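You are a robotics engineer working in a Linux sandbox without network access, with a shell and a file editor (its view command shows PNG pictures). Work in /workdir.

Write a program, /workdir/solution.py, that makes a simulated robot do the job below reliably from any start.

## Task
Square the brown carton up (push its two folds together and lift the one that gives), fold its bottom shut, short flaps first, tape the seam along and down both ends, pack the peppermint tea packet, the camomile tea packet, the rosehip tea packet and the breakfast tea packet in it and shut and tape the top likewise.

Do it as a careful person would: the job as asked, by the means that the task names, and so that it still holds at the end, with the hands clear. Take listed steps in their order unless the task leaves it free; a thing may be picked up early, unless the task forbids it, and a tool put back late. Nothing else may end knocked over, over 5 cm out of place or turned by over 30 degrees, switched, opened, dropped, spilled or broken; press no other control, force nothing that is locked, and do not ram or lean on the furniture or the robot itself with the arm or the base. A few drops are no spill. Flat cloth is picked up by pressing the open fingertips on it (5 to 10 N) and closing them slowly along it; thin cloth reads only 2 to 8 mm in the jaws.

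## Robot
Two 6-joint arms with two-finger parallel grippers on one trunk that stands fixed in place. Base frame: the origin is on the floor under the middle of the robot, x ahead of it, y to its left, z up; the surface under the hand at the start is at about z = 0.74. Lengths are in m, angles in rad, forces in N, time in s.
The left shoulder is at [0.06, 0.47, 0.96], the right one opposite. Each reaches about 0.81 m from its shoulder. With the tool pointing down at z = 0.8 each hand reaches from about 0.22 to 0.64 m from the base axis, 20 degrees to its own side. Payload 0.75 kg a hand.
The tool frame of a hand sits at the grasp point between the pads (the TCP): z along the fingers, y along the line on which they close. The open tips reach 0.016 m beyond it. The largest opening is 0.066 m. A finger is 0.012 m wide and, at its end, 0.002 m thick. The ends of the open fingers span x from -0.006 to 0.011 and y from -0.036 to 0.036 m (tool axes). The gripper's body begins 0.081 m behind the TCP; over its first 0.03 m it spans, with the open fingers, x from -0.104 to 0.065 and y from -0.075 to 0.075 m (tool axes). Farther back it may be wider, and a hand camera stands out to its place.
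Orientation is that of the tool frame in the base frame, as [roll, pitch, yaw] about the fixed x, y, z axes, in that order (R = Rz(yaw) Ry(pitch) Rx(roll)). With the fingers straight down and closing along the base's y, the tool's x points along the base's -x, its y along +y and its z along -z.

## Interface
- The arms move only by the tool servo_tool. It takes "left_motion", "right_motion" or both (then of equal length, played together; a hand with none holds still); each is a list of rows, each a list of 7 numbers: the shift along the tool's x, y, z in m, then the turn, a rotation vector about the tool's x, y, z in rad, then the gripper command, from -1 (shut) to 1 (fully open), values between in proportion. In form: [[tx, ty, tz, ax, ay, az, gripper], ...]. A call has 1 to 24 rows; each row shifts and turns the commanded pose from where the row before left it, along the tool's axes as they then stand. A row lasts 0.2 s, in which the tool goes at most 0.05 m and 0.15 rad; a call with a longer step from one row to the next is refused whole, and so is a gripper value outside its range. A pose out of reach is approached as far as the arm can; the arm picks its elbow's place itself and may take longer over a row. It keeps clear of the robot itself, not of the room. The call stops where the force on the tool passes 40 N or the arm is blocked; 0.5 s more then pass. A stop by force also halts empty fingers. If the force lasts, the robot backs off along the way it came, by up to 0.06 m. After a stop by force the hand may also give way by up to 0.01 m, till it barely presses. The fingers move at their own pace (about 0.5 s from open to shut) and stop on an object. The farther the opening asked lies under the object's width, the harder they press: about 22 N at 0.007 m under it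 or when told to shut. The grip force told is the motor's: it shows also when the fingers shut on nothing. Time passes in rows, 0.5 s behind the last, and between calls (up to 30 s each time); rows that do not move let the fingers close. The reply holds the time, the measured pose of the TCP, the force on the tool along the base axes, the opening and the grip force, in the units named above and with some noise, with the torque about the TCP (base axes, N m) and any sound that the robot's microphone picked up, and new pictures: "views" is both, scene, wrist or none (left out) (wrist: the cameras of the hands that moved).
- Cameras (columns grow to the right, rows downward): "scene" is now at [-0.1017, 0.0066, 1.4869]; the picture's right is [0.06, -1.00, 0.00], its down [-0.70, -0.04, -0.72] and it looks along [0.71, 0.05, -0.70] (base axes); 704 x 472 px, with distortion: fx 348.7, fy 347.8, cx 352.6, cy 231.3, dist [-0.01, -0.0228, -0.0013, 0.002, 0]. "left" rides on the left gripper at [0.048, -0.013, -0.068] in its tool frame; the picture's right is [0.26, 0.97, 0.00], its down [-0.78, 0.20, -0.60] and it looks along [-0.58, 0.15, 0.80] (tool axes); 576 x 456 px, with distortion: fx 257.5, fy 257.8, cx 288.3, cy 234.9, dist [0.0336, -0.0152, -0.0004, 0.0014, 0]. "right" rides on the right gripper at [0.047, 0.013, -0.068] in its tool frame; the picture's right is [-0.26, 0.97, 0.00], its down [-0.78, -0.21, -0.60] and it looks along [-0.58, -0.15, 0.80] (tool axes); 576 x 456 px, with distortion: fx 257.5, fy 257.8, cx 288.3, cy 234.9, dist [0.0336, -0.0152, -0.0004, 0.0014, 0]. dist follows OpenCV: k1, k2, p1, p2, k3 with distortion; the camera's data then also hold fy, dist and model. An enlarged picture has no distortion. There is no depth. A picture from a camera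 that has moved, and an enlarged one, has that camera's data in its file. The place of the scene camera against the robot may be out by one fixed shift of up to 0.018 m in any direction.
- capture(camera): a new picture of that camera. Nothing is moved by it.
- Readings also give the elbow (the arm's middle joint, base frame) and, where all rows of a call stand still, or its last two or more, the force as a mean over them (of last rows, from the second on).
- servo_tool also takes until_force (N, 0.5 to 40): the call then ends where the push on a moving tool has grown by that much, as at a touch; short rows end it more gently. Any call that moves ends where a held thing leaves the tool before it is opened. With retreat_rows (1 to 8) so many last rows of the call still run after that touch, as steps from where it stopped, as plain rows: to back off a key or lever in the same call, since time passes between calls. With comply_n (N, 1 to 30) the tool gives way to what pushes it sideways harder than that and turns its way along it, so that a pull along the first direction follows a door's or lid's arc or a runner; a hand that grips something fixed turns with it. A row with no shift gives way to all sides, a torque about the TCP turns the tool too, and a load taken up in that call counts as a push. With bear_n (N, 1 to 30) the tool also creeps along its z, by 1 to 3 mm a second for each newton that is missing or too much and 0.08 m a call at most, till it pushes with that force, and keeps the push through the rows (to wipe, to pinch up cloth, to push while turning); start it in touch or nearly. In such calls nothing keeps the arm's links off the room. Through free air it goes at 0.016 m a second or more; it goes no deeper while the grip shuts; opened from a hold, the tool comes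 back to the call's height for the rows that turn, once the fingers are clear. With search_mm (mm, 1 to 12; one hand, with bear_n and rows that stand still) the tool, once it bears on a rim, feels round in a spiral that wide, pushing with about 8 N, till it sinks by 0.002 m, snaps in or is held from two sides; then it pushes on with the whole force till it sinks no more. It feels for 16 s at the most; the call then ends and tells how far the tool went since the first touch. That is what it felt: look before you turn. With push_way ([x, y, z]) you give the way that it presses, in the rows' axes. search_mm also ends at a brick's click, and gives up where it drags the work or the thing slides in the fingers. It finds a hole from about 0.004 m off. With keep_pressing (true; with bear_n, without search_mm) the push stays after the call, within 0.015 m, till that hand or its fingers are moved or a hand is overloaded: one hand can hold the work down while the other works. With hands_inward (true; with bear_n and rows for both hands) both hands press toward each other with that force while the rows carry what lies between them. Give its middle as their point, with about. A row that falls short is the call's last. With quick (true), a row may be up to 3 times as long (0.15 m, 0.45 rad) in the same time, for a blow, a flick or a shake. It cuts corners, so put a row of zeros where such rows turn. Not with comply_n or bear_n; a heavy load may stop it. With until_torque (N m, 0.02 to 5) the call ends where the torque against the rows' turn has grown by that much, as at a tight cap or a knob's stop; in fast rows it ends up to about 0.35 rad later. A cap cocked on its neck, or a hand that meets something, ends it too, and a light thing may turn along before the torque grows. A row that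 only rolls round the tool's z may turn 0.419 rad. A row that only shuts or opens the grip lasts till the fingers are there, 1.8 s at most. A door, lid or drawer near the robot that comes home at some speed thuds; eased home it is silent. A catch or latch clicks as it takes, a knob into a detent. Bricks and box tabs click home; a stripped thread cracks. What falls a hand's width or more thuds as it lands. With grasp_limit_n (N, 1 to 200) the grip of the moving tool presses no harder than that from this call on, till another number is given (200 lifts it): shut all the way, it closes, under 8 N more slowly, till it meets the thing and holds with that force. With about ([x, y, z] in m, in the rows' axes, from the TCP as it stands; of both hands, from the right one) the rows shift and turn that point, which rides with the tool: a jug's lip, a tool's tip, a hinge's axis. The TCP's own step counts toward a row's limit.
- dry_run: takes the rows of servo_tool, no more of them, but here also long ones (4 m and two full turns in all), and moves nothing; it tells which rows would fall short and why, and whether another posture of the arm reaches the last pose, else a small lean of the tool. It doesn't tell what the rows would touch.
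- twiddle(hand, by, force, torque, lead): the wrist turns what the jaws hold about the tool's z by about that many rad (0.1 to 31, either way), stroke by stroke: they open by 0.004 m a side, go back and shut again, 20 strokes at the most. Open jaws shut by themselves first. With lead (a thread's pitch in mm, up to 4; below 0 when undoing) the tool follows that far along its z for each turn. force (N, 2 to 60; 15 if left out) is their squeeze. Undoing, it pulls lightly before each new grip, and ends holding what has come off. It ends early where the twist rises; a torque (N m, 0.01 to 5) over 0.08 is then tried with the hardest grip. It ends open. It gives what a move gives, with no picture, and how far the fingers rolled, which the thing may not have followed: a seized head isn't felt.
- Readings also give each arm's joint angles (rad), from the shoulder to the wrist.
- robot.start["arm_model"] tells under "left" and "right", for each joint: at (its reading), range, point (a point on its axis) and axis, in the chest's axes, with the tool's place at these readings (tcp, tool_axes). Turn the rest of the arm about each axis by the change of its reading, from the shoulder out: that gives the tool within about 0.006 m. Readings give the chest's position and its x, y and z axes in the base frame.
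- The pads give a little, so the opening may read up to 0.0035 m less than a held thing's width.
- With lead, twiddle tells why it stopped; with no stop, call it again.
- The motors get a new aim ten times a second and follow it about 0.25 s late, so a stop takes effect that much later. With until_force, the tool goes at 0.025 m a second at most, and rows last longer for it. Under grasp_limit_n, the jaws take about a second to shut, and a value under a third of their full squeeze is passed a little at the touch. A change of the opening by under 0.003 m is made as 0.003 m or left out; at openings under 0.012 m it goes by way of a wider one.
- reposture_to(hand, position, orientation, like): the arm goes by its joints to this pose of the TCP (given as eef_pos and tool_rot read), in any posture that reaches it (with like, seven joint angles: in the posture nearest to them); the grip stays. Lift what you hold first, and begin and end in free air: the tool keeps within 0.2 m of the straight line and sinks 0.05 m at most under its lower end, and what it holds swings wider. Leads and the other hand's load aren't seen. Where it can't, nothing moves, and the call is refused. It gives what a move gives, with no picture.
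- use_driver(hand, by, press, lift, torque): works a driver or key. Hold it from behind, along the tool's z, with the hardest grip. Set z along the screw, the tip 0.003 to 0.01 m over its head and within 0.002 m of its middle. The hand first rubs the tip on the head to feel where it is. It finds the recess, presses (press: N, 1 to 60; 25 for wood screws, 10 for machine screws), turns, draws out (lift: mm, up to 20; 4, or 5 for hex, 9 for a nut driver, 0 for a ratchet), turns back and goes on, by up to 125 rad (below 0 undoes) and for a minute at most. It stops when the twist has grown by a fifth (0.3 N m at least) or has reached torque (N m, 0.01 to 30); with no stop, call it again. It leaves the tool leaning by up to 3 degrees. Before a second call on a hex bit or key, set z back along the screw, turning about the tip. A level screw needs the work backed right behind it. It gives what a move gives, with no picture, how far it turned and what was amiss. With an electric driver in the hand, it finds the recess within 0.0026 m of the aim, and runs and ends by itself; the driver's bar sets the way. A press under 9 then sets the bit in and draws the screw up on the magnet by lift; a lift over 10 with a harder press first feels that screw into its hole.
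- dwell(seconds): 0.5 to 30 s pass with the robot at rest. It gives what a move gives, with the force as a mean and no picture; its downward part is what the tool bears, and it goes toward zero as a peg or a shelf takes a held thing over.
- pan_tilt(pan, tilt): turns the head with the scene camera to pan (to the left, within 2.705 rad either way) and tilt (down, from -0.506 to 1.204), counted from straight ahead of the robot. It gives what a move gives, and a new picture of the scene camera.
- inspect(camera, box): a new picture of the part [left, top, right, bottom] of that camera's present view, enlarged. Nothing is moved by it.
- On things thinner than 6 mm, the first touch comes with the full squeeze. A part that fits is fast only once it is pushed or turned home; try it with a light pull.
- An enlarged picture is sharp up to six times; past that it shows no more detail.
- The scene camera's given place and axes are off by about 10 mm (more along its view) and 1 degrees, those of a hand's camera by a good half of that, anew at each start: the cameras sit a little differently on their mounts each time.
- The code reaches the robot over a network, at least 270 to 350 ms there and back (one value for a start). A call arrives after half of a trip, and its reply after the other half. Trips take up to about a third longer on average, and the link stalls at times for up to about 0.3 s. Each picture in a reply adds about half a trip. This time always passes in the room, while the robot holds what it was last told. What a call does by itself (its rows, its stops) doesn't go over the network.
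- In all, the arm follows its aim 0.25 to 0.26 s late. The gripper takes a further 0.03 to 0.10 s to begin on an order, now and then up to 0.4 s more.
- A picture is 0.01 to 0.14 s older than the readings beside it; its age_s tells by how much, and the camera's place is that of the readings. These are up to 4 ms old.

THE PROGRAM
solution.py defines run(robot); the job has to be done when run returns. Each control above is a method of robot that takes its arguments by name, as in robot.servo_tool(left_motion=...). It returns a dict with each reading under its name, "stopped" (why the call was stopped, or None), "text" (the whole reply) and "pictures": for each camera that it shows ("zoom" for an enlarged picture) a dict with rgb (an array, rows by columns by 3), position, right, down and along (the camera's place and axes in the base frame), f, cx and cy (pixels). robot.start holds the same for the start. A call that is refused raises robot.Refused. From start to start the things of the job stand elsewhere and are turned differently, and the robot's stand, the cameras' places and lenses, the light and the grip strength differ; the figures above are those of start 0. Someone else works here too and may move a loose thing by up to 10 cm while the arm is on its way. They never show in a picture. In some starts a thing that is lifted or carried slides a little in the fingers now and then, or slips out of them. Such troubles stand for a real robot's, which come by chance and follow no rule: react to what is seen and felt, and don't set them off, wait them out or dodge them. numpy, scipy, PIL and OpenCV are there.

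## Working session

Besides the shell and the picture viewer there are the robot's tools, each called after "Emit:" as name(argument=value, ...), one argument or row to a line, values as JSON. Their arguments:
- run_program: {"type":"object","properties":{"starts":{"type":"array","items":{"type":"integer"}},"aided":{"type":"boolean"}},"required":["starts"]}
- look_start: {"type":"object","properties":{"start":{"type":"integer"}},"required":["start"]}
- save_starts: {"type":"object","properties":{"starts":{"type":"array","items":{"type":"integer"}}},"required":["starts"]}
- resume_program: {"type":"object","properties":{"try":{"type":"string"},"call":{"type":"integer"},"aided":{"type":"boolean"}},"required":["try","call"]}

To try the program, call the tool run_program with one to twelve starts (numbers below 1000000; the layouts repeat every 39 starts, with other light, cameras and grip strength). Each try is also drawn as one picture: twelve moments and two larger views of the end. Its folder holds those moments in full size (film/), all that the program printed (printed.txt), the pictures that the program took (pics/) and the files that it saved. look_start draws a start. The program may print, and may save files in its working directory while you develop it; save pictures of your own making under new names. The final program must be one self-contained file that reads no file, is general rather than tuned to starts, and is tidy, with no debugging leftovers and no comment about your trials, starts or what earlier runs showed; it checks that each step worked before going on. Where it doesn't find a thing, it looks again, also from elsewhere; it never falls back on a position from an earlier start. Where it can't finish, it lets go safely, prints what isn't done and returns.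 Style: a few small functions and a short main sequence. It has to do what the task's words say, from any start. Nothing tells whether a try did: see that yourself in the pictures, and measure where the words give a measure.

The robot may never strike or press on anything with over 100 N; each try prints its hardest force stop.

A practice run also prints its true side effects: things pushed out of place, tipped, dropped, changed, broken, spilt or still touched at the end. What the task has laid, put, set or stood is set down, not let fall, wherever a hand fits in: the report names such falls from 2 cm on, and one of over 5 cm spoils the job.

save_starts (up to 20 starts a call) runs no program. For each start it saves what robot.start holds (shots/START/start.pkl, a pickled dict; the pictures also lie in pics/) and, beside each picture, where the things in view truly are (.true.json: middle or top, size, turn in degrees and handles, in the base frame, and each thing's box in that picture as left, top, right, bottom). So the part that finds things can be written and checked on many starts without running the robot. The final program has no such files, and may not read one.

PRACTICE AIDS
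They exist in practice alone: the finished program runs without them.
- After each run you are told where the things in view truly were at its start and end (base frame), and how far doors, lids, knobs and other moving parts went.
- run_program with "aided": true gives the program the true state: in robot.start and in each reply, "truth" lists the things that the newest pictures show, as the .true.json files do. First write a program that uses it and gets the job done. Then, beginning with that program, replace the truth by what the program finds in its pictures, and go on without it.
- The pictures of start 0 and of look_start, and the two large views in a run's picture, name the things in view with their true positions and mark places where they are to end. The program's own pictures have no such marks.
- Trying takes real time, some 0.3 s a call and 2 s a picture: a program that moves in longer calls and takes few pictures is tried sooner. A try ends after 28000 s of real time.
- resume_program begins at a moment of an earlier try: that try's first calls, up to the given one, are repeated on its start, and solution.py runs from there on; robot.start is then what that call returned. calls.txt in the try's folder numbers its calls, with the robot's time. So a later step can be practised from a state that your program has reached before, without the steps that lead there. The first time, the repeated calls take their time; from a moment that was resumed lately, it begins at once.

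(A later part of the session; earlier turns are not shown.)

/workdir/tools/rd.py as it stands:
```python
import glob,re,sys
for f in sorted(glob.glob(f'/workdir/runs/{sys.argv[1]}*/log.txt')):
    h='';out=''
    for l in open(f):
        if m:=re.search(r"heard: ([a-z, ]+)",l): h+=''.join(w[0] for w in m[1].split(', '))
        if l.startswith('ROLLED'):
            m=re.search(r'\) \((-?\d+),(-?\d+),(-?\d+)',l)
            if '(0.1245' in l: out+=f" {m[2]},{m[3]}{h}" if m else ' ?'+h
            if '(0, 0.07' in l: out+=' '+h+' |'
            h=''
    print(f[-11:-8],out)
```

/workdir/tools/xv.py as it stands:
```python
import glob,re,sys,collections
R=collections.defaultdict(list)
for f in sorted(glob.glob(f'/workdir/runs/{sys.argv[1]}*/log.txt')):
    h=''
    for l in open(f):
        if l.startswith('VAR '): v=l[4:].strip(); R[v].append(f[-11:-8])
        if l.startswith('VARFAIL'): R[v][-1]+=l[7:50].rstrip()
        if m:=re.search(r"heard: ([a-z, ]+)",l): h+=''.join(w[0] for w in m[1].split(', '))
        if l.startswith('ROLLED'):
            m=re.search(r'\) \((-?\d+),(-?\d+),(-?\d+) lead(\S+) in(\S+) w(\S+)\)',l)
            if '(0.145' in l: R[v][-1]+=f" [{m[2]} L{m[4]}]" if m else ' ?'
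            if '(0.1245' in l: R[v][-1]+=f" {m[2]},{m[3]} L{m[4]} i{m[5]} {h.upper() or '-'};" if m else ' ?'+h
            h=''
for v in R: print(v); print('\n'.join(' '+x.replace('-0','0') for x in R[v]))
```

```bash
cd /workdir && sed -n 76,165p runs/078_start126/log.txt | cut -c1-230; grep -n -B12 -A3 "begin strip" runs/078_start128/log.txt | cut -c1-230
```

```text
VAR (0, 0, 2.5)
[156] see carton  378,-118,-40 (40, 0, 40, 0)  box 432,-66,864,139.0,t90 bw93 lb37 lw87
[157] see carton  378,-119,-40 (40, 0, 40, 0)  box 432,-66,864,139.0,t90 bw93 lb37 lw87
[161] L1226/1204 r:365,-155,896 e=1,-3,0 w=66 F=1,1,4 l:324,-77,907 e=-3,-1,-1 w=0 F=-0,1,5 | box 434,-68,864,139.0,t90 bw93 lb102 lw87 rb96 rw87
[162] L1226/1206 r:353,-145,892 e=1,-2,-1 w=65 F=3,2,6 | box 434,-68,864,139.0,t90 bw92 lb100 lw88 rb99 rw88
[163] L1226/1207 l:244,-7,1041 e=-1,1,-2 w=0 F=1,-7,1 
[166] L1228 l:307,-82,929 e=-4,-1,0 w=0 F=-4,7,5 | box 434,-68,864,139.0,t90 bw93 fb78 lb100 lw87 rb100 rw87
[168] L1229 l:332,-42,915 e=2,2,-0 w=0 F=-0,1,13 | box 433,-69,864,139.0,t90 bw93 fb91 lb100 lw87 rb100 rw87
[169] L1231 r:306,-197,1042 e=-2,0,-1 w=66 F=4,4,2 | box 433,-69,864,139.0,t90 bt2 bw93 fb90 lb90 lw87 rb90 rw87
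[174] L1232 r:427,-137,914 e=0,-2,1 w=0 F=-5,-5,13 | box 433,-69,864,139.0,t90 bb89 bw93 fb90 lb90 lw87 rb90 rw87
[175] L1234 l:308,-83,915 e=-1,-0,1 w=0 F=-3,5,15 | box 434,-68,864,139.0,t90 bb90 bw93 fb90 lb90 lw87 rb90 rw87
[176] L1235 r:378,-209,1002 e=-2,1,-1 w=0 F=3,3,-2 | box 433,-69,864,139.0,t90 bb90 bw93 fb89 lb90 lw87 rb90 rw87
[179] L1363/1348 l:308,-83,914 e=-2,-1,0 w=0 F=-1,2,14 
[180] see carton  376,-120,-40 (90, 90, 90, 90)  box 433,-69,864,139.0,t90 bb90 bw93 fb89 lb90 lw87 rb90 rw87
[181] see gun  398,-604,-7  true 396,-610,-8.0 
[184] L1363/1350/1315/1304/917 r:353,-615,774 e=-2,0,-2 w=43 F=1,0,3 | bb90 bw93 fb89 lb90 lw87
[186] L1363/1350/1315/1304/917 r:353,-615,752 e=-3,0,-1 w=43 F=2,0,2 
[189] L1363/1350/1315/1304/919 r:352,-615,751 e=-4,1,-2 w=22 F=1,-0,4 
[192] L1363/1350/1315/1304 r:383,-614,831 e=-3,2,-2 w=43 F=-1,-0,-3 
[194] see gun  429,-602,-8  true 428,-609,-9.0 
[198] L1363/1350/1319/933/917 r:390,-613,771 e=-3,0,-2 w=43 F=-2,1,3 
[200] L1363/1350/1319/933/917 r:390,-613,745 e=-3,1,-2 w=43 F=-3,-0,3 
[203] L1363/1350/1319/933/919 r:392,-613,745 e=-2,1,-2 w=22 F=-3,0,3 
[204] L1363/1350/1319/936 r:393,-612,838 e=-0,2,1 w=22 F=4,-2,-9 
[207] held gun -2,0,4 [ 0.  -3.9  0. ] ('true c', '-1,4,7', 'h', '-1,3,6')
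[210] L1363/1356/1266 r:471,-201,939 e=-2,1,-4 w=22 F=0,-0,-8 | box 433,-69,864,139.0,t90 bb90 bw93 fb89 lb90 rb90 rw87
ROLLED (-0.13, 0.028, 0, 1) (124,1,27 lead-1 in-0,2,1 w21.9)
PRINT begin strip: the tape does not run off the roll
[211] L1363/1449 r:468,-199,939 e=-2,2,-0 w=22 F=2,0,-1 
[212] L1363/1454/1440 r:514,-208,1220 e=-1,2,3 w=22 F=-8,-2,-11 
[215] L1363/1454/1441 r:390,-613,833 e=-3,1,-4 w=22 F=-0,1,-1 | box 433,-70,864,139.0,t90 bb90 bw93 fb89 lb90 rb90 rw87
[216] L1363/1454/1443 r:389,-615,823 e=-4,-1,-4 w=22 F=0,-0,-0 
[217] L1363/1454/1443 r:389,-616,814 e=-4,-2,-3 w=22 F=0,-2,-1 
[218] L1363/1454/1443 r:389,-615,804 e=-4,-1,-3 w=22 F=-1,0,-1 
[219] L1363/1454/1443 r:390,-615,794 e=-3,-1,-3 w=22 F=-4,1,1 
[220] L1363/1454/1443 r:389,-615,784 e=-4,-1,-3 w=22 F=-4,2,0 
[221] L1363/1454/1443 r:389,-616,775 e=-4,-2,-2 w=22 F=-2,0,1 
[222] L1363/1454/1443 r:391,-612,765 e=-3,1,-2 w=22 F=-2,3,1 
[223] L1363/1454/1443 r:391,-613,755 e=-2,1,-2 w=22 F=-1,1,1 
[224] L1363/1454/1443 r:391,-613,746 e=-2,1,-1 w=22 F=-2,2,1 
[226] L1363/1458 r:394,-614,746 e=1,-0,-1 w=40 F=-2,2,3 
   [227] >> ["right hand out of reach, approached as far as the arm can: row 3 (row 3: the arm would meet the robot's body; short by 0.013 m and 0.0 rad)"]
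[227] L1363/1459 r:353,-608,793 e=0,0,0 w=40 F=2,-1,-5 
[231] L1363/1348 l:310,-81,914 e=1,2,-0 w=0 F=0,-2,19 | box 435,-67,864,139.0,t90 bb90 bw93 fb89 ft2 lb90 lw87 rb90 rw87
[232] see carton  376,-120,-39 (90, 90, 90, 90)  box 435,-67,864,139.0,t90 bb90 bw93 fb89 ft3 lb90 lw87 rb90 rw87
[233] see gun  433,-600,-7  true 431,-607,-8.0 
[237] L1363/1350/1319/933/917 r:396,-611,772 e=-1,1,0 w=43 F=-4,2,4 | bb90 bt-2 bw93 fb88 ft3 lb90 lw87
[239] L1363/1350/1319/933/917 r:395,-613,746 e=-2,-1,-1 w=43 F=-2,0,3 
[242] L1363/1350/1319/933/919 r:396,-613,747 e=-1,-1,-0 w=22 F=-3,-0,4 
[243] L1363/1350/1319/936 r:398,-611,836 e=1,1,-1 w=22 F=5,-2,-9 
[246] held gun -2,0,5 [ 0.  -0.5 -0. ] ('true c', '-1,4,2', 'h', '-1,4,1')
   [248] >> ['heard: rip']
   [249] >> ['heard: rip']
[249] L1363/1356/1266 r:474,-200,938 e=-0,-0,-5 w=22 F=1,1,-8 | box 436,-66,864,139.0,t90 bb90 bt-2 bw93 fb88 ft3 lb90 rb90 rw87
ROLLED (-0.13, 0.028, 0, 1) (125,-5,27 lead-2 in0,-1,1 w21.9)RR
   [250] >> ['heard: rip, rip']
[250] L1363/1356/1266 r:396,-135,927 e=-4,3,1 w=22 F=5,4,5 | box 436,-65,864,139.0,t90 bb90 bt-2 bw93 fb90 ft3 lb90 rb90 rw87
ROLLED (-0.03, 0.012, 10, 0, 1.5, 7) (20,-9,18 lead-1 in0,-1,-1 w21.9)RR
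   [251] >> ['heard: rip']
[251] L1367 l:393,-52,921 e=-2,4,3 w=0 F=-7,9,28 | box 497,-59,864,132.0,t90 bb90 bt-2 bw93 fb90 ft3 lb90 rb90 rw87
   [252] >> ['heard: snap']
[253] L1368/1266 r:269,-22,895 e=1,0,6 w=22 F=0,1,-3 | box 498,-59,864,132.0,t90 bb90 bt-2 bw93 fb90 ft3 lb90 rb90 rw87
ROLLED (0.145, -0.025, 60) (-172,-72,-13 lead-8 in-1,-1,0 w21.9)
[254] L1369/1266 r:296,-47,897 e=7,-7,-0 w=22 F=-3,11,-5 
ROLLED (0.1245, -0.025, 60, -3.25, -2.5, 1.25) (-137,-70,-12 lead-7 in-0,-2,-0 w21.9)
[255] L1369/1266 r:299,-51,865 e=8,-9,4 w=22 F=1,2,-2 
ROLLED (0.1245, -0.065, 60, -4.55, -3.5, 1.75) (-132,-69,-43 lead-6 in1,-1,-0 w21.9)
[257] L1369/1266 r:379,-121,984 e=3,-2,-0 w=22 F=-5,-5,-8 
ROLLED (0, 0.07, 0) (-31,-60,75 lead-9 in0,-1,-1 w21.9)
[258] L1370 r:348,-271,1003 e=2,-2,-1 w=22 F=4,2,-0 
[259] L1371 l:353,15,995 e=-1,1,-23 w=0 F=5,-4,-3 | box 492,-52,864,133.0,t90 bb90 bw93 fb90 ft3 lb90 rb90 rw87
VARFAIL the left hand is not where it was sent
[260] L1449 l:354,18,977 e=0,3,-18 w=0 F=0,-1,2 r:347,-271,1003 e=-1,-0,-0 w=22 F=4,1,-2 
[261] L1454/1440 r:388,-272,1280 e=0,1,-1 w=22 F=-4,-2,-11 
[264] L1454/1441 r:395,-609,833 e=-2,3,-4 w=22 F=2,-1,-1 
[265] L1454/1443 r:395,-611,825 e=-2,1,-2 w=22 F=1,-1,-0 
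[266] L1454/1443 r:395,-611,814 e=-2,1,-3 w=22 F=1,-1,-0 
[267] L1454/1443 r:395,-611,805 e=-2,1,-2 w=22 F=-1,0,-0 
[268] L1454/1443 r:395,-611,795 e=-2,1,-2 w=22 F=-2,2,-0 
[269] L1454/1443 r:394,-611,785 e=-3,1,-2 w=22 F=-3,2,0 
[270] L1454/1443 r:394,-612,775 e=-3,0,-2 w=22 F=-3,2,-0 
[271] L1454/1443 r:394,-612,765 e=-3,0,-2 w=22 F=-2,1,-0 
[272] L1454/1443 r:395,-612,755 e=-2,0,-2 w=22 F=-1,2,-0 
[273] L1454/1443 r:395,-612,745 e=-2,1,-2 w=22 F=-1,1,1 
[275] L1458 r:396,-614,746 e=-1,-2,-1 w=40 F=-2,0,3 
   [276] >> ["right hand out of reach, approached as far as the arm can: row 3 (row 3: the arm would meet the robot's body; short by 0.007 m and 0.0 rad)"]
[276] L1459 r:353,-605,797 e=0,0,0 w=40 F=3,-2,-5 
[277] L1458 l:350,17,972 e=0,0,0 w=0 F=-1,0,1 
[278] L1459 l:370,120,1031 e=2,1,1 w=0 F=6,-2,-1 | box 492,-52,864,133.0,t90 bb90 bw93 fb90 ft3 lb90 lw87 rb90 rw87
VAR (8, -0.007, 2.5)
127-[226] see carton  372,-116,-38 (90, 90, 90, 90)  box 423,-55,864,142.0,t90 bb90 bw93 lb90
128-[228] L1224 l:304,-80,916 e=2,2,2 w=0 F=-2,4,16 | box 422,-56,864,142.0,t90 bb90 bt2 bw93 fb90 ft-2 lb90 lw87 rb90 rw87
129-[229] L1363/1348 l:304,-80,915 e=2,3,2 w=0 F=-1,3,14 
130-[230] see carton  371,-118,-38 (90, 90, 90, 90)  box 422,-56,864,142.0,t90 bb90 bt2 bw93 fb90 ft-2 lb90 lw87 rb90 rw87
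131-[231] see gun  469,-417,14  true 470,-416,13.0 
132-[235] L1363/1350/1319/933/917 r:438,-440,771 e=-2,1,-1 w=43 F=-4,1,4 | bb90 bt2 bw93 fb90 ft-2 lb90 lw87
133-[237] L1363/1350/1319/933/917 r:439,-442,747 e=-1,-1,0 w=43 F=-5,-1,5 
134-[240] L1363/1350/1319/933/919 r:440,-441,748 e=0,0,1 w=22 F=-4,-0,5 
135-[241] L1363/1350/1319/936 r:435,-442,834 e=-4,-1,-3 w=22 F=4,-2,-9 
136-[244] held gun -3,0,5 [-0.  -1.2 -0. ] ('true c', '1,0,-4', 'h', '1,-1,-3')
137-[247] L1363/1356/1266 r:470,-196,940 e=-1,-1,-3 w=22 F=2,-0,-7 | box 422,-56,864,142.0,t90 bb90 bt2 bw92 fb90 ft-2 lb90 rb90 rw88
138-ROLLED (-0.13, 0.028, 0, 1) (128,-3,27 lead-0 in0,-1,1 w22.0)
139:PRINT begin strip: the tape does not run off the roll
140-[248] L1363/1449 r:469,-197,936 e=-1,-1,-3 w=22 F=7,4,-2 
141-[249] L1363/1454/1440 r:512,-202,1220 e=-3,-1,4 w=22 F=-8,-4,-11 
142-[252] L1363/1454/1441 r:436,-443,834 e=-4,-2,-3 w=22 F=1,1,-0 
```

```bash
cd /workdir && cat src/b_rig.py && sed -n 1,189p src/d_things.py
```

```text
class Rig:
    """The robot, moved in true coordinates."""

    def __init__(self, robot):
        self.robot, self.reply, self.rips = robot, robot.start, 0
        self.left, self.right = self.arms = Arm("left", 1), Arm("right", -1)
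        self.adopt()

    def call(self, control, **arguments):
        try:
            reply = getattr(self.robot, control)(**arguments)
        except self.robot.Refused as refusal:
            raise Refusal(f"{control} was refused: {refusal}")
        self.rips += len(re.findall(r"\brip\b", reply["text"]))
        if "left_eef_pos" in reply:
            self.reply = reply
        if reply.get("stopped") or "out of reach" in reply["text"]:
            self.adopt()
            raise Trouble(f"a move was stopped: {reply['stopped'] or 'out of reach'}")
        return reply

    def readings(self, arm):
        return np.delete(self.reply[arm.name + "_joint angles"], 2)

    def where(self, arm):
        return arm.tool(self.readings(arm) + arm.offsets) @ arm.frame

    def miss(self, arm):
        return (self.where(arm) - arm.goal)[:3, 3]

    def width(self, arm):
        return self.reply[arm.name + "_width"]

    def holds(self, arm):
        return arm.grip == SHUT and self.width(arm) > 0.001

    def adopt(self):
        """Go on from where the arms stand."""
        for arm in self.arms:
            arm.joints, arm.push = self.readings(arm) + arm.offsets, np.zeros(3)
            arm.aim = arm.nominal(arm.command())

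    def drive(self, states, views="none"):
        """Take the arms through lists of joint angles and pushes, keeping step."""
        rows = {arm: [] for arm in states}
        for moment in zip(*states.values()):
            aims = {arm: arm.advance(*state) for arm, state in zip(states, moment)}
            count = max(steps_needed(arm.aim, aim, 0.049, 0.147) for arm, aim in aims.items())
            for arm, aim in aims.items():
                stops = [between(arm.aim, aim, i / count) for i in range(count + 1)]
                rows[arm] += [[*to_six(inv(A) @ B).tolist(), float(arm.grip)] for A, B in zip(stops, stops[1:])]
                arm.aim = aim
        for k in range(0, max(map(len, rows.values())), 24):
            self.call("servo_tool", views="none" if rows[arm][k + 24:] else views,
                      **{arm.name + "_motion": rows[arm][k:k + 24] for arm in states})

    def reposture(self, arm, q):
        """Have the robot itself turn the joints to new angles, and tell whether it did."""
        before = arm.joints, arm.aim
        arm.aim = arm.advance(q, np.zeros(3))
        try:
            self.call("reposture_to", hand=arm.name, position=arm.aim[:3, 3].tolist(), like=np.insert(arm.command(), 2, 0).tolist(),
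                      orientation=Rotation.from_matrix(arm.aim[:3, :3]).as_euler("xyz").tolist())
        except Refusal:
            arm.joints, arm.aim = before
            return False
        return True

    def sweep(self, postures, views="none"):
        """Turn all joints to new angles: by rows, except where a wrist is nearly straight."""
        count = max(max(steps_needed(arm.tool(arm.joints), arm.tool(q), 0.04, 0.12), int(np.abs(q - arm.joints).max() / 0.11))
                    for arm, q in postures.items())
        ways = [(*arch(arm.joints, q, count), q) for arm, q in postures.items()]
        for straight, moments in groupby(zip(*ways), lambda moment: min(abs(q[4]) for q in moment) < 0.3):
            stretches = dict(zip(postures, zip(*moments)))
            if not (straight and all(self.reposture(arm, stretch[-1]) for arm, stretch in stretches.items())):
                self.drive({arm: [(q, np.zeros(3)) for q in stretch] for arm, stretch in stretches.items()}, views)

    def rest(self, *arms):
        busy = [arm for arm in arms or self.arms if not np.allclose(arm.joints, REST)]
        if busy:
            self.sweep(dict.fromkeys(busy, REST))

    def reset(self, *arms):
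        """Rest the arms, and bring the pose that the robot counts its rows from into line with the one counted here."""
        self.rest(*arms)
        for arm in arms:
            self.reposture(arm, REST)

    def approach(self, plans):
        """Bring each hand to the beginning of the first of its lists of goals that suits the arm, and return their rest."""
        chosen = {arm: arm.choose(choices) for arm, choices in plans.items()}
        require(all(chosen.values()), "the work is out of an arm's reach")
        for arm, (goals, _) in chosen.items():
            arm.grip = arm.grip if goals[0].grip is None else goals[0].grip
        self.sweep({arm: q for arm, (_, q) in chosen.items()})
        return {arm: goals[1:] for arm, (goals, _) in chosen.items()}

    def go(self, arm, *goals, **options):
        self.move({arm: goals}, **options)

    def move(self, paths, part=slice(None), speed=0.045, tolerance=0.016):
        """Lead the working frames in straight lines through a part of their goals, and see that they get there."""
        moments = list(zip(*(as_goals(goals[part]) for goals in paths.values())))
        states = {arm: [(arm.joints, arm.push)] for arm in paths}
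        for goals in moments:
            extend(states, goals, speed)
            grips = {arm: goal.grip for arm, goal in zip(paths, goals) if goal.grip not in (None, arm.grip)}
            if grips or goals is moments[-1]:
                self.drive({arm: way[1:] for arm, way in states.items()})
                states = {arm: way[-1:] for arm, way in states.items()}
                for arm in paths:
                    require(np.linalg.norm(self.miss(arm)) < tolerance, f"the {arm.name} hand is not where it was sent")
                for arm, grip in grips.items():
                    arm.grip = grip
                if grips:
                    self.drive({arm: states[arm] * 3 for arm in grips})


def arch(start, end, count):
    """Even steps between two postures, with the upper arm raised on the way the more, the farther the wrist turns."""
    steps = np.linspace(start, end, count + 1)
    steps[:, 1] -= 0.1 * min(np.abs(end - start)[3:].sum(), 3.5) * np.sin(np.linspace(0, np.pi, count + 1))
    return steps[1:]


def extend(states, goals, speed):
    """Add a straight way to each arm's states: at the given speed where a hand pushes, else faster and with a pause."""
    starts = [Goal(arm.tool(way[-1][0]) @ arm.frame, None, way[-1][1]) for arm, way in states.items()]
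    pushing = any(np.any(goal.push) for goal in (*starts, *goals))

    def rows(speed):
        return max(max(steps_needed(start.pose, goal.pose, speed * 0.2, 0.1), int(np.linalg.norm(goal.push - start.push) / 3))
                   for start, goal in zip(starts, goals))

    count = rows(speed) if pushing else max(rows(0.13), min(rows(speed), 4))
    for (arm, way), start, goal in zip(states.items(), starts, goals):
        for part in np.minimum(1, np.arange(1, count + 2 - pushing) / count):
            q = arm.nearest(between(start.pose, goal.pose, part), way[-1][0])
            require(np.abs(q - way[-1][0]).max() < 0.7, f"the {arm.name} wrist would have to flip over")
            way.append((q, start.push + (goal.push - start.push) * part))


# ---------------------------------------------------------------- the things and their shapes

LENGTH, WIDTH, FLAP = 0.1115, 0.076, 0.076    # half the carton's length and width; the depth of a flap
ON_FLAPS, UPRIGHT = 0.908, 0.836              # height of the upper hinges, standing on open flaps or on the bottom
OPENINGS = 2, 14, 26, 38, 50, 62, 72, 82
FLAP_STATES = (0, 0, 0, 0), (40, 0, 40, 0), (88, 20, 88, 0), (88, 45, 88, 0), (88, 45, 88, 45), (90, 90, 90, 90)
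PACKETS = {"peppermint tea": "green", "camomile tea": "yellow", "rosehip tea": "red", "breakfast tea": "blue"}
PACKET = np.array([0.042, 0.024, 0.019])      # half sizes
GUN_LEVEL, PINCH = TABLE + 0.029, np.array([-0.045, -0.0165, -0.01])
ROLL, ROLLER, HANDLE = shift(0.0375, 0.0075), shift(0.1415, -0.0505), shift(-0.0885, -0.0165)
LEAD = ROLLER @ turn(Z, -30) @ shift(-0.02)     # the tape between the roll and the roller


def standing(x, y, yaw, z=TABLE):
    return shift(x, y, z) @ turn(Z, yaw)


def block(T, half):
    return apply(T, np.array(list(product((-1, 1), repeat=3))) * half)


def carton_shape(B, depth, shear=0, flaps=(0, 0, 0, 0)):
    """The walls and the upper flaps. B lies level with the upper hinges, its x along the seam."""
    across = WIDTH * heading(90 - shear)
    rim = np.array([a * LENGTH * X + b * across for a, b in ((1, -1), (1, 1), (-1, 1), (-1, -1))]) * [1.01, 1.015, 1]
    solids = [np.r_[rim, rim - depth * Z]]
    for k, angle in enumerate(flaps):
        ends = rim[[k, k - 3]] + 0.004 * (k % 2) * Z
        solids.append(np.r_[ends, ends - FLAP * lean(heading(90 * k), angle)])
    return [apply(B, points) for points in solids]


def lying(flat, angle):
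    """The frame B, bottom flaps foremost, of a carton that lies on its front wall and is opened by an angle."""
    return flat @ shift(0, -0.044, 0.002) @ turn(X, 90) @ pose(WIDTH * heading(angle))


def gun_shape(G):
    roll = [0.055 * heading(angle) + z * Z for angle in range(0, 360, 15) for z in (-0.026, 0.026)]
    return [apply(G @ ROLL, roll), block(G @ HANDLE, (0.065, 0.011, 0.017))]


def gap(points, T, half):
    """The distance from a block to the nearest of the points."""
    return np.linalg.norm(np.maximum(np.abs(apply(inv(T), points)) - half, 0), axis=1).min()


def shows_tape(view, B, places, evenness=0.0):
    """Whether the carton's colour at each of these places differs from that to either side, or is lost in glare."""
    pixels = view.pixels(apply(B, np.array(places)[:, None] + np.outer((-0.01, 0.01, -0.046, 0.046), Y)))
    colours = cv2.remap(cv2.blur(view.rgb, (7, 7)), pixels.astype(np.float32), None, cv2.INTER_LINEAR) + 0.02
    strip, sides = colours[:, :2].mean(1), colours[:, 2:].mean(1)
    contrast = np.linalg.norm(np.log(strip / sides), axis=1)
    return np.all((contrast > max(0.085, evenness * contrast.max())) | (strip[:, 0] > 0.95 * view.rgb[..., 0].max()))


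def packed_along(view, B, *names):
    """The places along the open carton where these packets show in it."""
    mask = view.coloured(*map(PACKETS.get, names))
    line = np.array([(0, y, TABLE + 0.044 - UPRIGHT) for y in np.linspace(-0.06, 0.02, 20)])
    return [x for x in np.arange(-0.1, 0.1, 0.002) if view.share(mask, apply(B, line + x * X)) > 0.25]


class Bench(Eyes):
    """Finds the things on the table, and keeps the places where they are worked on."""

    def __init__(self, rig):
        super().__init__(rig)
        self.seen, self.doubted, self.obstacles, self.packed = {}, np.zeros(3), [], []
        self.flat_place = self.station = self.packing_place = self.gun_home = self.gun_place = self.depth = self.backdrop = None

    def on_table(self, place):
        """How far a place lies within the table's edges."""
        return 0.025 + cv2.pointPolygonTest(self.table, (float(place[0]), float(place[1])), True)

    def seek(self, name, sight, half):
        """Find a thing in a close view of its last place or, failing that, of where a wide view shows it."""
        def attempt(view):
            try:
                return sight(view)
            except Trouble:
                return None

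        for view in chain([None], self.wide_views()):
            rough = attempt(view) if view else self.seen.get(name)
            found = rough and (attempt(self.zoom(rough.middle, half)) or (view and rough))
            if found:
                self.seen[name] = found
                return found.variant, found.figures
        raise Trouble(f"the {name} is nowhere to be seen")

    def expect(self, name, T):
        self.seen[name] = self.seen[name]._replace(middle=T[:3, 3])

    def confirm(self, name):
        """See that a thing has not been moved since it was found. A doubt that a fresh look has dispelled is not raised again."""
        _, _, middle, marks, margin = self.seen[name]
        view = self.zoom(middle, 0.04 + np.ptp(marks, axis=0).max())
        colour, bared = view.coloured("any") & (view.value > 0.35), view.share(view.plain, marks)
        moved = bared > 0.06 and (view.share(colour, margin) > 0.06 or bared > 2 * view.share(colour, marks))
        if moved and np.linalg.norm(middle - self.doubted) > 0.003:
            self.doubted = middle
            raise Trouble(f"the {name} has been moved")

    def card_patch(self, view, height):
        return view.patch("card", height, lambda place: self.on_table(place) > -0.02, 0.02)

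    def note_backdrop(self):
        """Remember what is brown besides the flat carton, such as the drawings on the leaflet."""
        view = self.turn_head()
        self.backdrop = view, grown(view.coloured("card", "tape") & ~grown(self.card_patch(view, TABLE)[1], 4), 1)

    def lying_carton(self, skew=24, openings=OPENINGS):
        """The pose of the carton's front wall on the table, and the angle by which the carton is opened."""
        def sight(view):
            def front_wall(angle, x, y, yaw):
                middle = WIDTH * heading(angle)
                return standing(*hits(view.place, apply(inv(view.place), (x, y, TABLE)), TABLE + middle[1])[:2], yaw) @ shift(-middle[0])

            def shape(angle, *figures):
                return carton_shape(lying(front_wall(angle, *figures), angle), ON_FLAPS - TABLE, 90 - angle)

            place, _ = self.card_patch(view, TABLE)
            guesses = [(*place[:2], yaw - 90) for yaw in range(-skew, skew + 1, 8)]
            found = view.sight(view.coloured("card"), shape, guesses, (0.012, 0.012, 5), openings)
            flat = front_wall(found.variant, *found.figures)
            dark = view.value < 0.8 * cv2.medianBlur(np.clip(view.value * 128, 0, 255).astype(np.uint8), 21) / 128
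            slots = [view.share(dark, apply(flat, list(product(u + np.arange(-6, 7) * 0.001, np.linspace(-0.1, 0.1, 40), [0.009]))))
                     for u in (2 * WIDTH - LENGTH, LENGTH)]
            return found._replace(figures=flat @ standing(2 * WIDTH, 0, 180, 0) if found.variant == 2 and slots[1] > slots[0] else flat)

        return self.seek("carton", sight, 0.33)[::-1]

    def carton(self, height):
        """The frame B of the standing carton, and the angles of its upper flaps as far as its outline tells."""
        def shape(flaps, x, y, yaw, shear):
            return carton_shape(standing(x, y, yaw, height), height - TABLE, shear * (height == ON_FLAPS and not flaps[1]), flaps)

        def sight(view):
            place, _ = self.card_patch(view, height - 0.04)
            guesses = [(*place[:2], yaw, 0) for yaw in range(-105, 75, 15)]
            mask = view.coloured("card", "tape") * (1 - 0.99 * view.taken_from(*self.backdrop))
            return view.sight(mask, shape, guesses, (0.015, 0.015, 8, 4), FLAP_STATES)

        flaps, (x, y, yaw, _) = self.seek("carton", sight, 0.32)
        return standing(x, y, yaw, height), flaps

    def packet(self, name):
        def shape(_, x, y, yaw):
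            return [block(standing(x, y, yaw, TABLE + PACKET[2] + 0.004), PACKET - 0.004 * Z)]

        def sight(view):
            place, mask = view.patch(PACKETS[name], TABLE + 0.03, lambda place: place[1] > -0.24 and self.on_table(place) > -0.07, 0.0006)
            glare = view.plain & grown(view.value > 1.22, 1)
            return view.sight(np.maximum(mask, 0.3 * glare), shape, [(*place[:2], yaw) for yaw in range(0, 180, 15)], (0.008, 0.008, 10))

        self.seek(name, sight, 0.12)
        return self.last_packet(name)

    def last_packet(self, name):
        return standing(*self.seen[name].figures, TABLE + PACKET[2])

    def gun(self):
        """The pose of the tape gun, which lies to the right of the red packet."""
        leftmost = self.last_packet("rosehip tea")[1, 3] - 0.15 if "rosehip tea" in self.seen else -0.24

        def shape(_, x, y, yaw):
            return gun_shape(standing(x, y, yaw, GUN_LEVEL))

        def sight(view):
            place, _ = view.patch("red", TABLE + 0.05, lambda place: place[1] < leftmost and self.on_table(place) > -0.1, 0.001)
            guesses = [(*(standing(*place[:2], yaw) @ inv(part))[:2, 3], yaw) for yaw in range(-180, 180, 12) for part in (ROLL, HANDLE)]
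            return view.sight(view.coloured("red", "tape"), shape, guesses, (0.008, 0.008, 6))

        return standing(*self.seek("tape gun", sight, 0.24)[1], GUN_LEVEL)

    def held_gun(self, expected):
        """The pose of the gun, held with its nose down, allowing for the way it swings back once the roller bears."""
        def slipped(along, across, droop):
            return expected @ shift(along, 0, across) @ turned_about(ROLL[:3, 3], Y, droop)

        def shape(_, *figures):
            return gun_shape(slipped(*figures)) + [block(slipped(*figures) @ LEAD, (0.03, 0.008, 0.024))]

        view = self.zoom(expected[:3, 3], 0.27)
        along, across, droop = view.sight(view.coloured("red", "tape"), shape, [(0, 0, 0)], (0.006, 0.006, 4)).figures
        return slipped(along, across + 0.002 + 0.0013 * droop, droop)
```

```bash
cd /workdir && python3 tools/xv.py 078 | cut -c1-220; python3 tools/rd.py 078; python3 tools/rd.py 077; cat tools/ed.py
```

```text
(0, 0, 2.5)
 126 [-72 L-8] -70,-12 L-7 i0,-2,0 -; -69,-43 L-6 i1,-1,0 -; the left hand is not where it was sent
 128 [3 L-1] -6,-24 L3 i3,-4,-3 -; -7,-60 L4 i4,-4,-5 -;
 132 [2 L-3] 1,-20 L-3 i1,2,-2 R; -7,-55 L0 i2,-1,-4 R;
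 140 [3 L-1] 1,-22 L0 i2,-2,-3 R; -1,-55 L1 i2,-2,-4 R;
 144 [-7 L-4] -13,-24 L-1 i2,0,-4 -; -21,-61 L2 i5,-3,-6 -;
(8, -0.007, 2.5)
 126 [-2 L4] -13,-21 L6 i3,-3,-3 -; -22,-61 L11 i6,-6,-6 -;
 128 [2 L3] -6,-26 L5 i2,-2,-4 -; -16,-64 L11 i6,-6,-6 -;
 132 [-1 L1] -11,-19 L3 i0,1,-2 R; -12,-56 L4 i1,0,-3 R;
 140 [11 L3] 4,-24 L2 i0,0,-4 R; 5,-60 L3 i1,0,-6 R;
 144 [0 L2] -10,-18 L2 i0,-1,-2 R; -19,-57 L7 i3,-4,-4 -;
(8, -0.015, 2.5)
 126 [-3 L3] -28,-26 L9 i4,-5,-4 -; -35,-63 L13 i6,-8,-6 -;
 128 [11 L3] -7,-24 L3 i1,-1,-4 -; -5,-60 L3 i0,0,-6 R;
 132 [0 L1] -19,-17 L2 i1,1,-1 -; -17,-54 L3 i0,1,-3 -;
 140 [2 L3] -22,-30 L7 i4,-4,-5 -; -32,-69 L14 i9,-8,-7 -;
 144 [4 L3] -13,-18 L3 i0,0,-2 R; -23,-56 L7 i2,-4,-4 -;
(4, -0.004, 2.5)
 126 [-2 L2] -9,-23 L4 i3,-3,-4 -; -19,-65 L10 i7,-7,-7 -;
 128 [7 L2] -1,-23 L2 i1,-2,-4 -; -3,-58 L3 i1,-2,-5 -;
 132 [0 L0] -7,-17 L2 i0,1,-1 R; -6,-51 L2 i0,1,-1 R;
 140 [3 L1] -4,-24 L2 i1,-2,-4 R; -6,-60 L4 i2,-2,-6 R;
 144 [4 L1] -6,-19 L3 i1,-2,-2 R; -8,-55 L4 i1,-3,-4 R;
(0, 0.008, 2.5)
 126 [0 L-1] 1,-21 L3 i3,-4,-4 -; -3,-59 L6 i6,-5,-6 -;
 128 [12 L-2] 18,-33 L-2 i0,0,-5 -; 15,-69 L1 i4,-2,-7 -;
 132 [2 L-3] 8,-17 L-2 i0,1,-1 R; 5,-53 L0 i1,0,-3 R;
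 140 [3 L0] 10,-23 L0 i1,-1,-3 R; 7,-57 L1 i1,-2,-4 R;
 144 [0 L-1] 6,-20 L0 i1,-2,-2 R; 3,-55 L2 i2,-3,-3 R;
(12, -0.01, 2.5)
 126 [-2 L5] -28,-29 L13 i5,-8,-5 -; -34,-65 L17 i7,-10,-7 -;
 128 [7 L5] -7,-23 L7 i0,-2,-3 -; -7,-60 L7 i1,-2,-5 R;
 132 [8 L1] -7,-15 L2 i0,3,-1 R; -6,-53 L4 i1,2,-3 R;
 140 [1 L5] -12,-22 L6 i1,-2,-3 R; -14,-59 L7 i2,-3,-4 R;
 144 [0 L5] -12,-20 L5 i0,-1,-2 R; -25,-61 L12 i4,-6,-5 -;
(-5, 0.01, 2.5)
 126 [0 L-4] 9,-25 L-2 i2,-1,-5 -; 5,-62 L0 i4,-3,-7 -;
 128 [8 L-3] 18,-29 L-4 i1,0,-5 -; 18,-66 L-3 i1,-1,-6 -;
 132 [2 L-5] 10,-18 L-5 i0,1,-1 R; 10,-53 L-5 i0,1,-2 R;
 140 [3 L-2] 13,-22 L-3 i1,-1,-3 R; 11,-58 L-1 i2,-2,-5 R;
 144 [2 L-4] 13,-21 L-4 i0,0,-3 R; 9,-56 L-2 i1,-1,-4 R;
126  -70,-12 -69,-43  | -13,-21 -22,-61 s | -28,-26 -35,-63 s | -9,-23 -19,-65 s | 1,-21 -3,-59 s | -28,-29 -34,-65 s | 9,-25 5,-62 s |
128  -6,-24 -7,-60 s | -6,-26 -16,-64 s | -7,-24 -5,-60r s | -1,-23 -3,-58 s | 18,-33 15,-69 s | -7,-23 -7,-60r s | 18,-29 18,-66 s |
132  1,-20r -7,-55r s | -11,-19r -12,-56r s | -19,-17 -17,-54 s | -7,-17r -6,-51r s | 8,-17r 5,-53r s | -7,-15r -6,-53r s | 10,-18r 10,-53r s |
140  1,-22r -1,-55r s | 4,-24r 5,-60r s | -22,-30 -32,-69 s | -4,-24r -6,-60r s | 10,-23r 7,-57r s | -12,-22r -14,-59r s | 13,-22r 11,-58r s |
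144  -13,-24 -21,-61 s | -10,-18r -19,-57 s | -13,-18r -23,-56 s | -6,-19r -8,-55r s | 6,-20r 3,-55r s | -12,-20r -25,-61 s | 13,-21r 9,-56r s |
126  -16,-23 -22,-28r -29,-62r s | -3,-19 -1,-20 -4,-22 -22,-28 -17,-24r -25,-63rsr s |
139  9,-18r 4,-54r s | 10,-18r 2,-53rsr rs |
140  -8,-23 -7,-27r -20,-63r s | -2,-16 -2,-16r -23,-57 -19,-27 -26,-60 -39,-25 -40,-61 -32,-24 -39,-61 s |
141  1,-21r -6,-58r s | 8,-15r 7,-47rsr s |
142  3,-19r -7,-55r s | 7,-14r 3,-48rsr rs |
143  3,-19r -3,-55r s | 2,-16r 1,-50rsr s |
144  -3,-20r -6,-54r s | -2,-14 -4,-10r -22,-51 -19,-22r -25,-57 -40,-22 -42,-58 -32,-20 -36,-55 s |
145  9,-19r 2,-51r s | 4,-17r 1,-49 3,-16srsr -11,-52rsr rs |
146  -12,-19r -18,-57r s | 8,-15r 4,-53rsr rs |
147  -0,-24 -9,-27r -10,-63r s | 5,-15r 3,-50rsr s |
148  7,-18r 2,-53r s | 4,-15r -0,-52rsr rs |
149  2,-17 -5,-19r -5,-52r s | -0,-16r -3,-48rsr s |
def sub(p,a,b,n=1):
    p={'a':'src/a_base.py','b':'src/b_rig.py','c':'src/c_vision.py','d':'src/d_things.py','e':'src/e_steps.py'}.get(p,p)
    s=open(p).read(); assert s.count(a)>=1,(p,a); assert n!=1 or s.count(a)==1,('many',p,a); open(p,'w').write(s.replace(a,b))
def cut(p,a,z,b):
    """replace from a up to (not including) z"""
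    p={'a':'src/a_base.py','b':'src/b_rig.py','c':'src/c_vision.py','d':'src/d_things.py','e':'src/e_steps.py'}.get(p,p)
    s=open(p).read(); i=s.index(a); j=s.index(z,i+1) if z else len(s); open(p,'w').write(s[:i]+b+s[j:])
```

```bash
cd /workdir && sed -n 95,230p src/a_base.py; grep -h "out of reach" runs/07*/log.txt | cut -c1-200 | sort | uniq -c | sort -rn | head -20
```

```text
    return np.degrees(np.arctan2(T[1, 0], T[0, 0]))


# ---------------------------------------------------------------- arms

LINKS = np.array([[0, 0, 0], [0.0596, 0, 0.3], [0, 0, 0.2], [0, 0, 0.1], [0, 0, 0.1048], [0, 0, 0.095]])
MASSES = np.array([0, 0.8, 0.5, 0.4, 0.55, 0.2])
LOWEST = np.array([-3.054, -1.815, 0.035, -3.054, -1.833, -3.054])
HIGHEST = np.array([3.054, 1.222, 3.107, 3.054, 2.199, 3.054])
STIFFNESS = np.array([85, 280, 250, 48, 72, 10.0])        # N m per rad
SAG = np.radians([0, 0.148, 0.15, 1.2, 0.45, 0])          # rad per N m of the arm's own weight
FRICTION = np.radians([0.25, 0.5, 0.43, 0.15, 0.1, 0.38])  # rad by which a joint trails its command
TIPS = shift(z=0.016)
SHUT, OPEN, EMPTY = -1.0, 1.0, (0.0, np.zeros(3))
REST = np.array([-0.3, -0.4, 1.9, 0.0, 1.6, 0.0])

# A goal of an arm's working frame, the gripper command to give on arrival, and the force to put on the world there.
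Goal = namedtuple("Goal", "pose grip push", defaults=(None, np.zeros(3)))


def as_goals(goals):
    return [goal if isinstance(goal, Goal) else Goal(goal) for goal in goals]


def opening(width):
    """The gripper command for a width."""
    return min(OPEN, width / 0.033 - 1)


def spin(axis, angle):
    c, s = np.cos(angle), np.sin(angle)
    return np.array([[c, 0, s], [0, 1, 0], [-s, 0, c]] if axis == 1 else [[c, -s, 0], [s, c, 0], [0, 0, 1]])


class Arm:
    """Kinematics of one arm, the errors of its joint readings, and what it was last told."""

    def __init__(self, name, side):
        self.name, self.side = name, side
        self.shoulder = shift(0.06, 0.47 * side, 0.96)
        self.base = self.shoulder       # where the shoulder truly is
        self.offsets = np.zeros(6)      # true joint angles less the readings
        self.mount = None               # the camera in the tool frame
        self.frame = TIPS               # the working frame in the tool frame
        self.load = EMPTY               # weight held, and its middle in the working frame
        self.ways_back = []             # by which to put that back if a step fails
        self.joints = self.aim = None
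        self.grip, self.push, self.drift = OPEN, np.zeros(3), np.zeros(6)

    def links(self, q):
        place, axes, points, hinges = self.base[:3, 3], self.base[:3, :3], [], []
        for axis, angle, link in zip((2, 1, 1, 2, 1, 2), q, LINKS):
            sign = 1 if axis == 1 else -self.side
            points.append(place)
            hinges.append(sign * axes[:, axis])
            axes = axes @ spin(axis, sign * angle)
            place = place + axes @ link
        return pose(place, axes), np.array(points), np.array(hinges)

    def tool(self, q):
        return self.links(q)[0]

    def nominal(self, q):
        """The tool's pose as the robot reckons it."""
        return self.shoulder @ inv(self.base) @ self.tool(q)

    def postures(self, T):
        """The joint angles, within their limits, that put the working frame at T."""
        T = inv(self.base) @ T @ inv(self.frame)
        wrist = T[:3, 3] - T[:3, 2] * LINKS[4:, 2].sum()
        upper, crank, fore = np.linalg.norm(LINKS[1]), np.arctan2(*LINKS[1, ::2]), LINKS[2:4, 2].sum()
        cosine = (wrist @ wrist - upper ** 2 - fore ** 2) / (2 * upper * fore)
        if abs(cosine) > 0.985:
            return []
        bend, swing = np.arccos(cosine), np.arctan2(wrist[1], wrist[0])
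        lift = np.arctan2(np.hypot(*wrist[:2]), wrist[2]) - np.arctan2(fore * np.sin(bend), upper + fore * cosine)
        M = (spin(2, swing) @ spin(1, lift + bend)).T @ T[:3, :3]
        found = [np.array([-self.side * swing, lift - crank, bend + crank,
                           -self.side * np.arctan2(f * M[1, 2], f * M[0, 2]), f * np.arccos(np.clip(M[2, 2], -1, 1)),
                           -self.side * np.arctan2(f * M[2, 1], -f * M[2, 0])]) for f in (1, -1)]
        return [q for q in found if self.leeway(q) > 0]

    def leeway(self, q):
        return np.minimum(q - self.offsets - LOWEST, HIGHEST + self.offsets - q).min() - 0.04

    def nearest(self, T, q):
        found = self.postures(T)
        require(found, f"the work is out of the {self.name} arm's reach")
        return min(found, key=lambda other: np.abs(other - q).max())

    def command(self):
        """The joint command under which the soft arm rests where it is meant to."""
        T, points, hinges = self.links(self.joints)
        work = T @ self.frame
        middles = (points + np.r_[points[1:], [T[:3, 3]]]) / 2
        own = [hinges[j] @ np.cross(MASSES[j:] @ (middles[j:] - points[j]), -9.81 * Z) for j in range(6)]
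        moments = np.cross(work[:3, 3] - points, self.push) + np.cross(apply(work, self.load[1]) - points, self.load[0] * Z)
        return self.joints - self.offsets + (moments * hinges).sum(1) / STIFFNESS - SAG * own + FRICTION * self.drift

    def advance(self, q, push):
        """Take on the next joint angles and push, and return the pose to ask of the robot for them."""
        self.drift = np.clip(self.drift + (q - self.joints) / 0.001, -1, 1)
        self.joints, self.push = q, push
        return self.nominal(self.command())

    @property
    def goal(self):
        return self.tool(self.joints) @ self.frame

    def ease(self, poses, q):
        """How far a way keeps the joints from limits, sudden turns and straightening; below 0 if it cannot be gone."""
        path = [q]
        try:
            for A, B in zip(poses, poses[1:] + poses[-1:]):
                for part in np.linspace(0, 1, steps_needed(A, B, 0.04, 0.13), endpoint=False):
                    path.append(self.nearest(between(A, B, part), path[-1]))
        except Trouble:
            return -1.0
        _, _, elbow, _, wrist, _ = np.abs(path).min(0)
        return min(self.leeway(path) - 0.01, elbow - 0.41, wrist - 0.12, 0.6 - np.abs(np.diff(path, axis=0)).max())

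    def onward(self, choices):
        """Of several lists of goals, the first that the arm follows with ease from where it is."""
        return max(map(as_goals, choices), key=lambda goals: min(0.2, self.ease([self.goal, *(goal.pose for goal in goals)], self.joints)))

    def choose(self, choices):
        """Of several lists of goals, the first that the arm follows with ease, and the posture to begin it in."""
        best = 0.0, None
        for goals in map(as_goals, choices):
            for q in sorted(self.postures(goals[0].pose), key=lambda q: -q[4]):
                best = max(best, (self.ease([goal.pose for goal in goals], q), (goals, q)), key=lambda entry: entry[0])
                if best[0] > 0.2:
                    return best[1]
        return best[1]


      1 PRINT turn over: a move was stopped: out of reach
      1    [276] >> ["right hand out of reach, approached as far as the arm can: row 3 (row 3: the arm would meet the robot's body; short by 0.007 m and 0.0 rad)"]
      1    [260] >> ["left hand out of reach, approached as far as the arm can: row 5 (row 5: the arm can't take that pose from this posture; short by 0.034 m and 0.122 rad)"]
      1    [227] >> ["right hand out of reach, approached as far as the arm can: row 3 (row 3: the arm would meet the robot's body; short by 0.013 m and 0.0 rad)"]
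```

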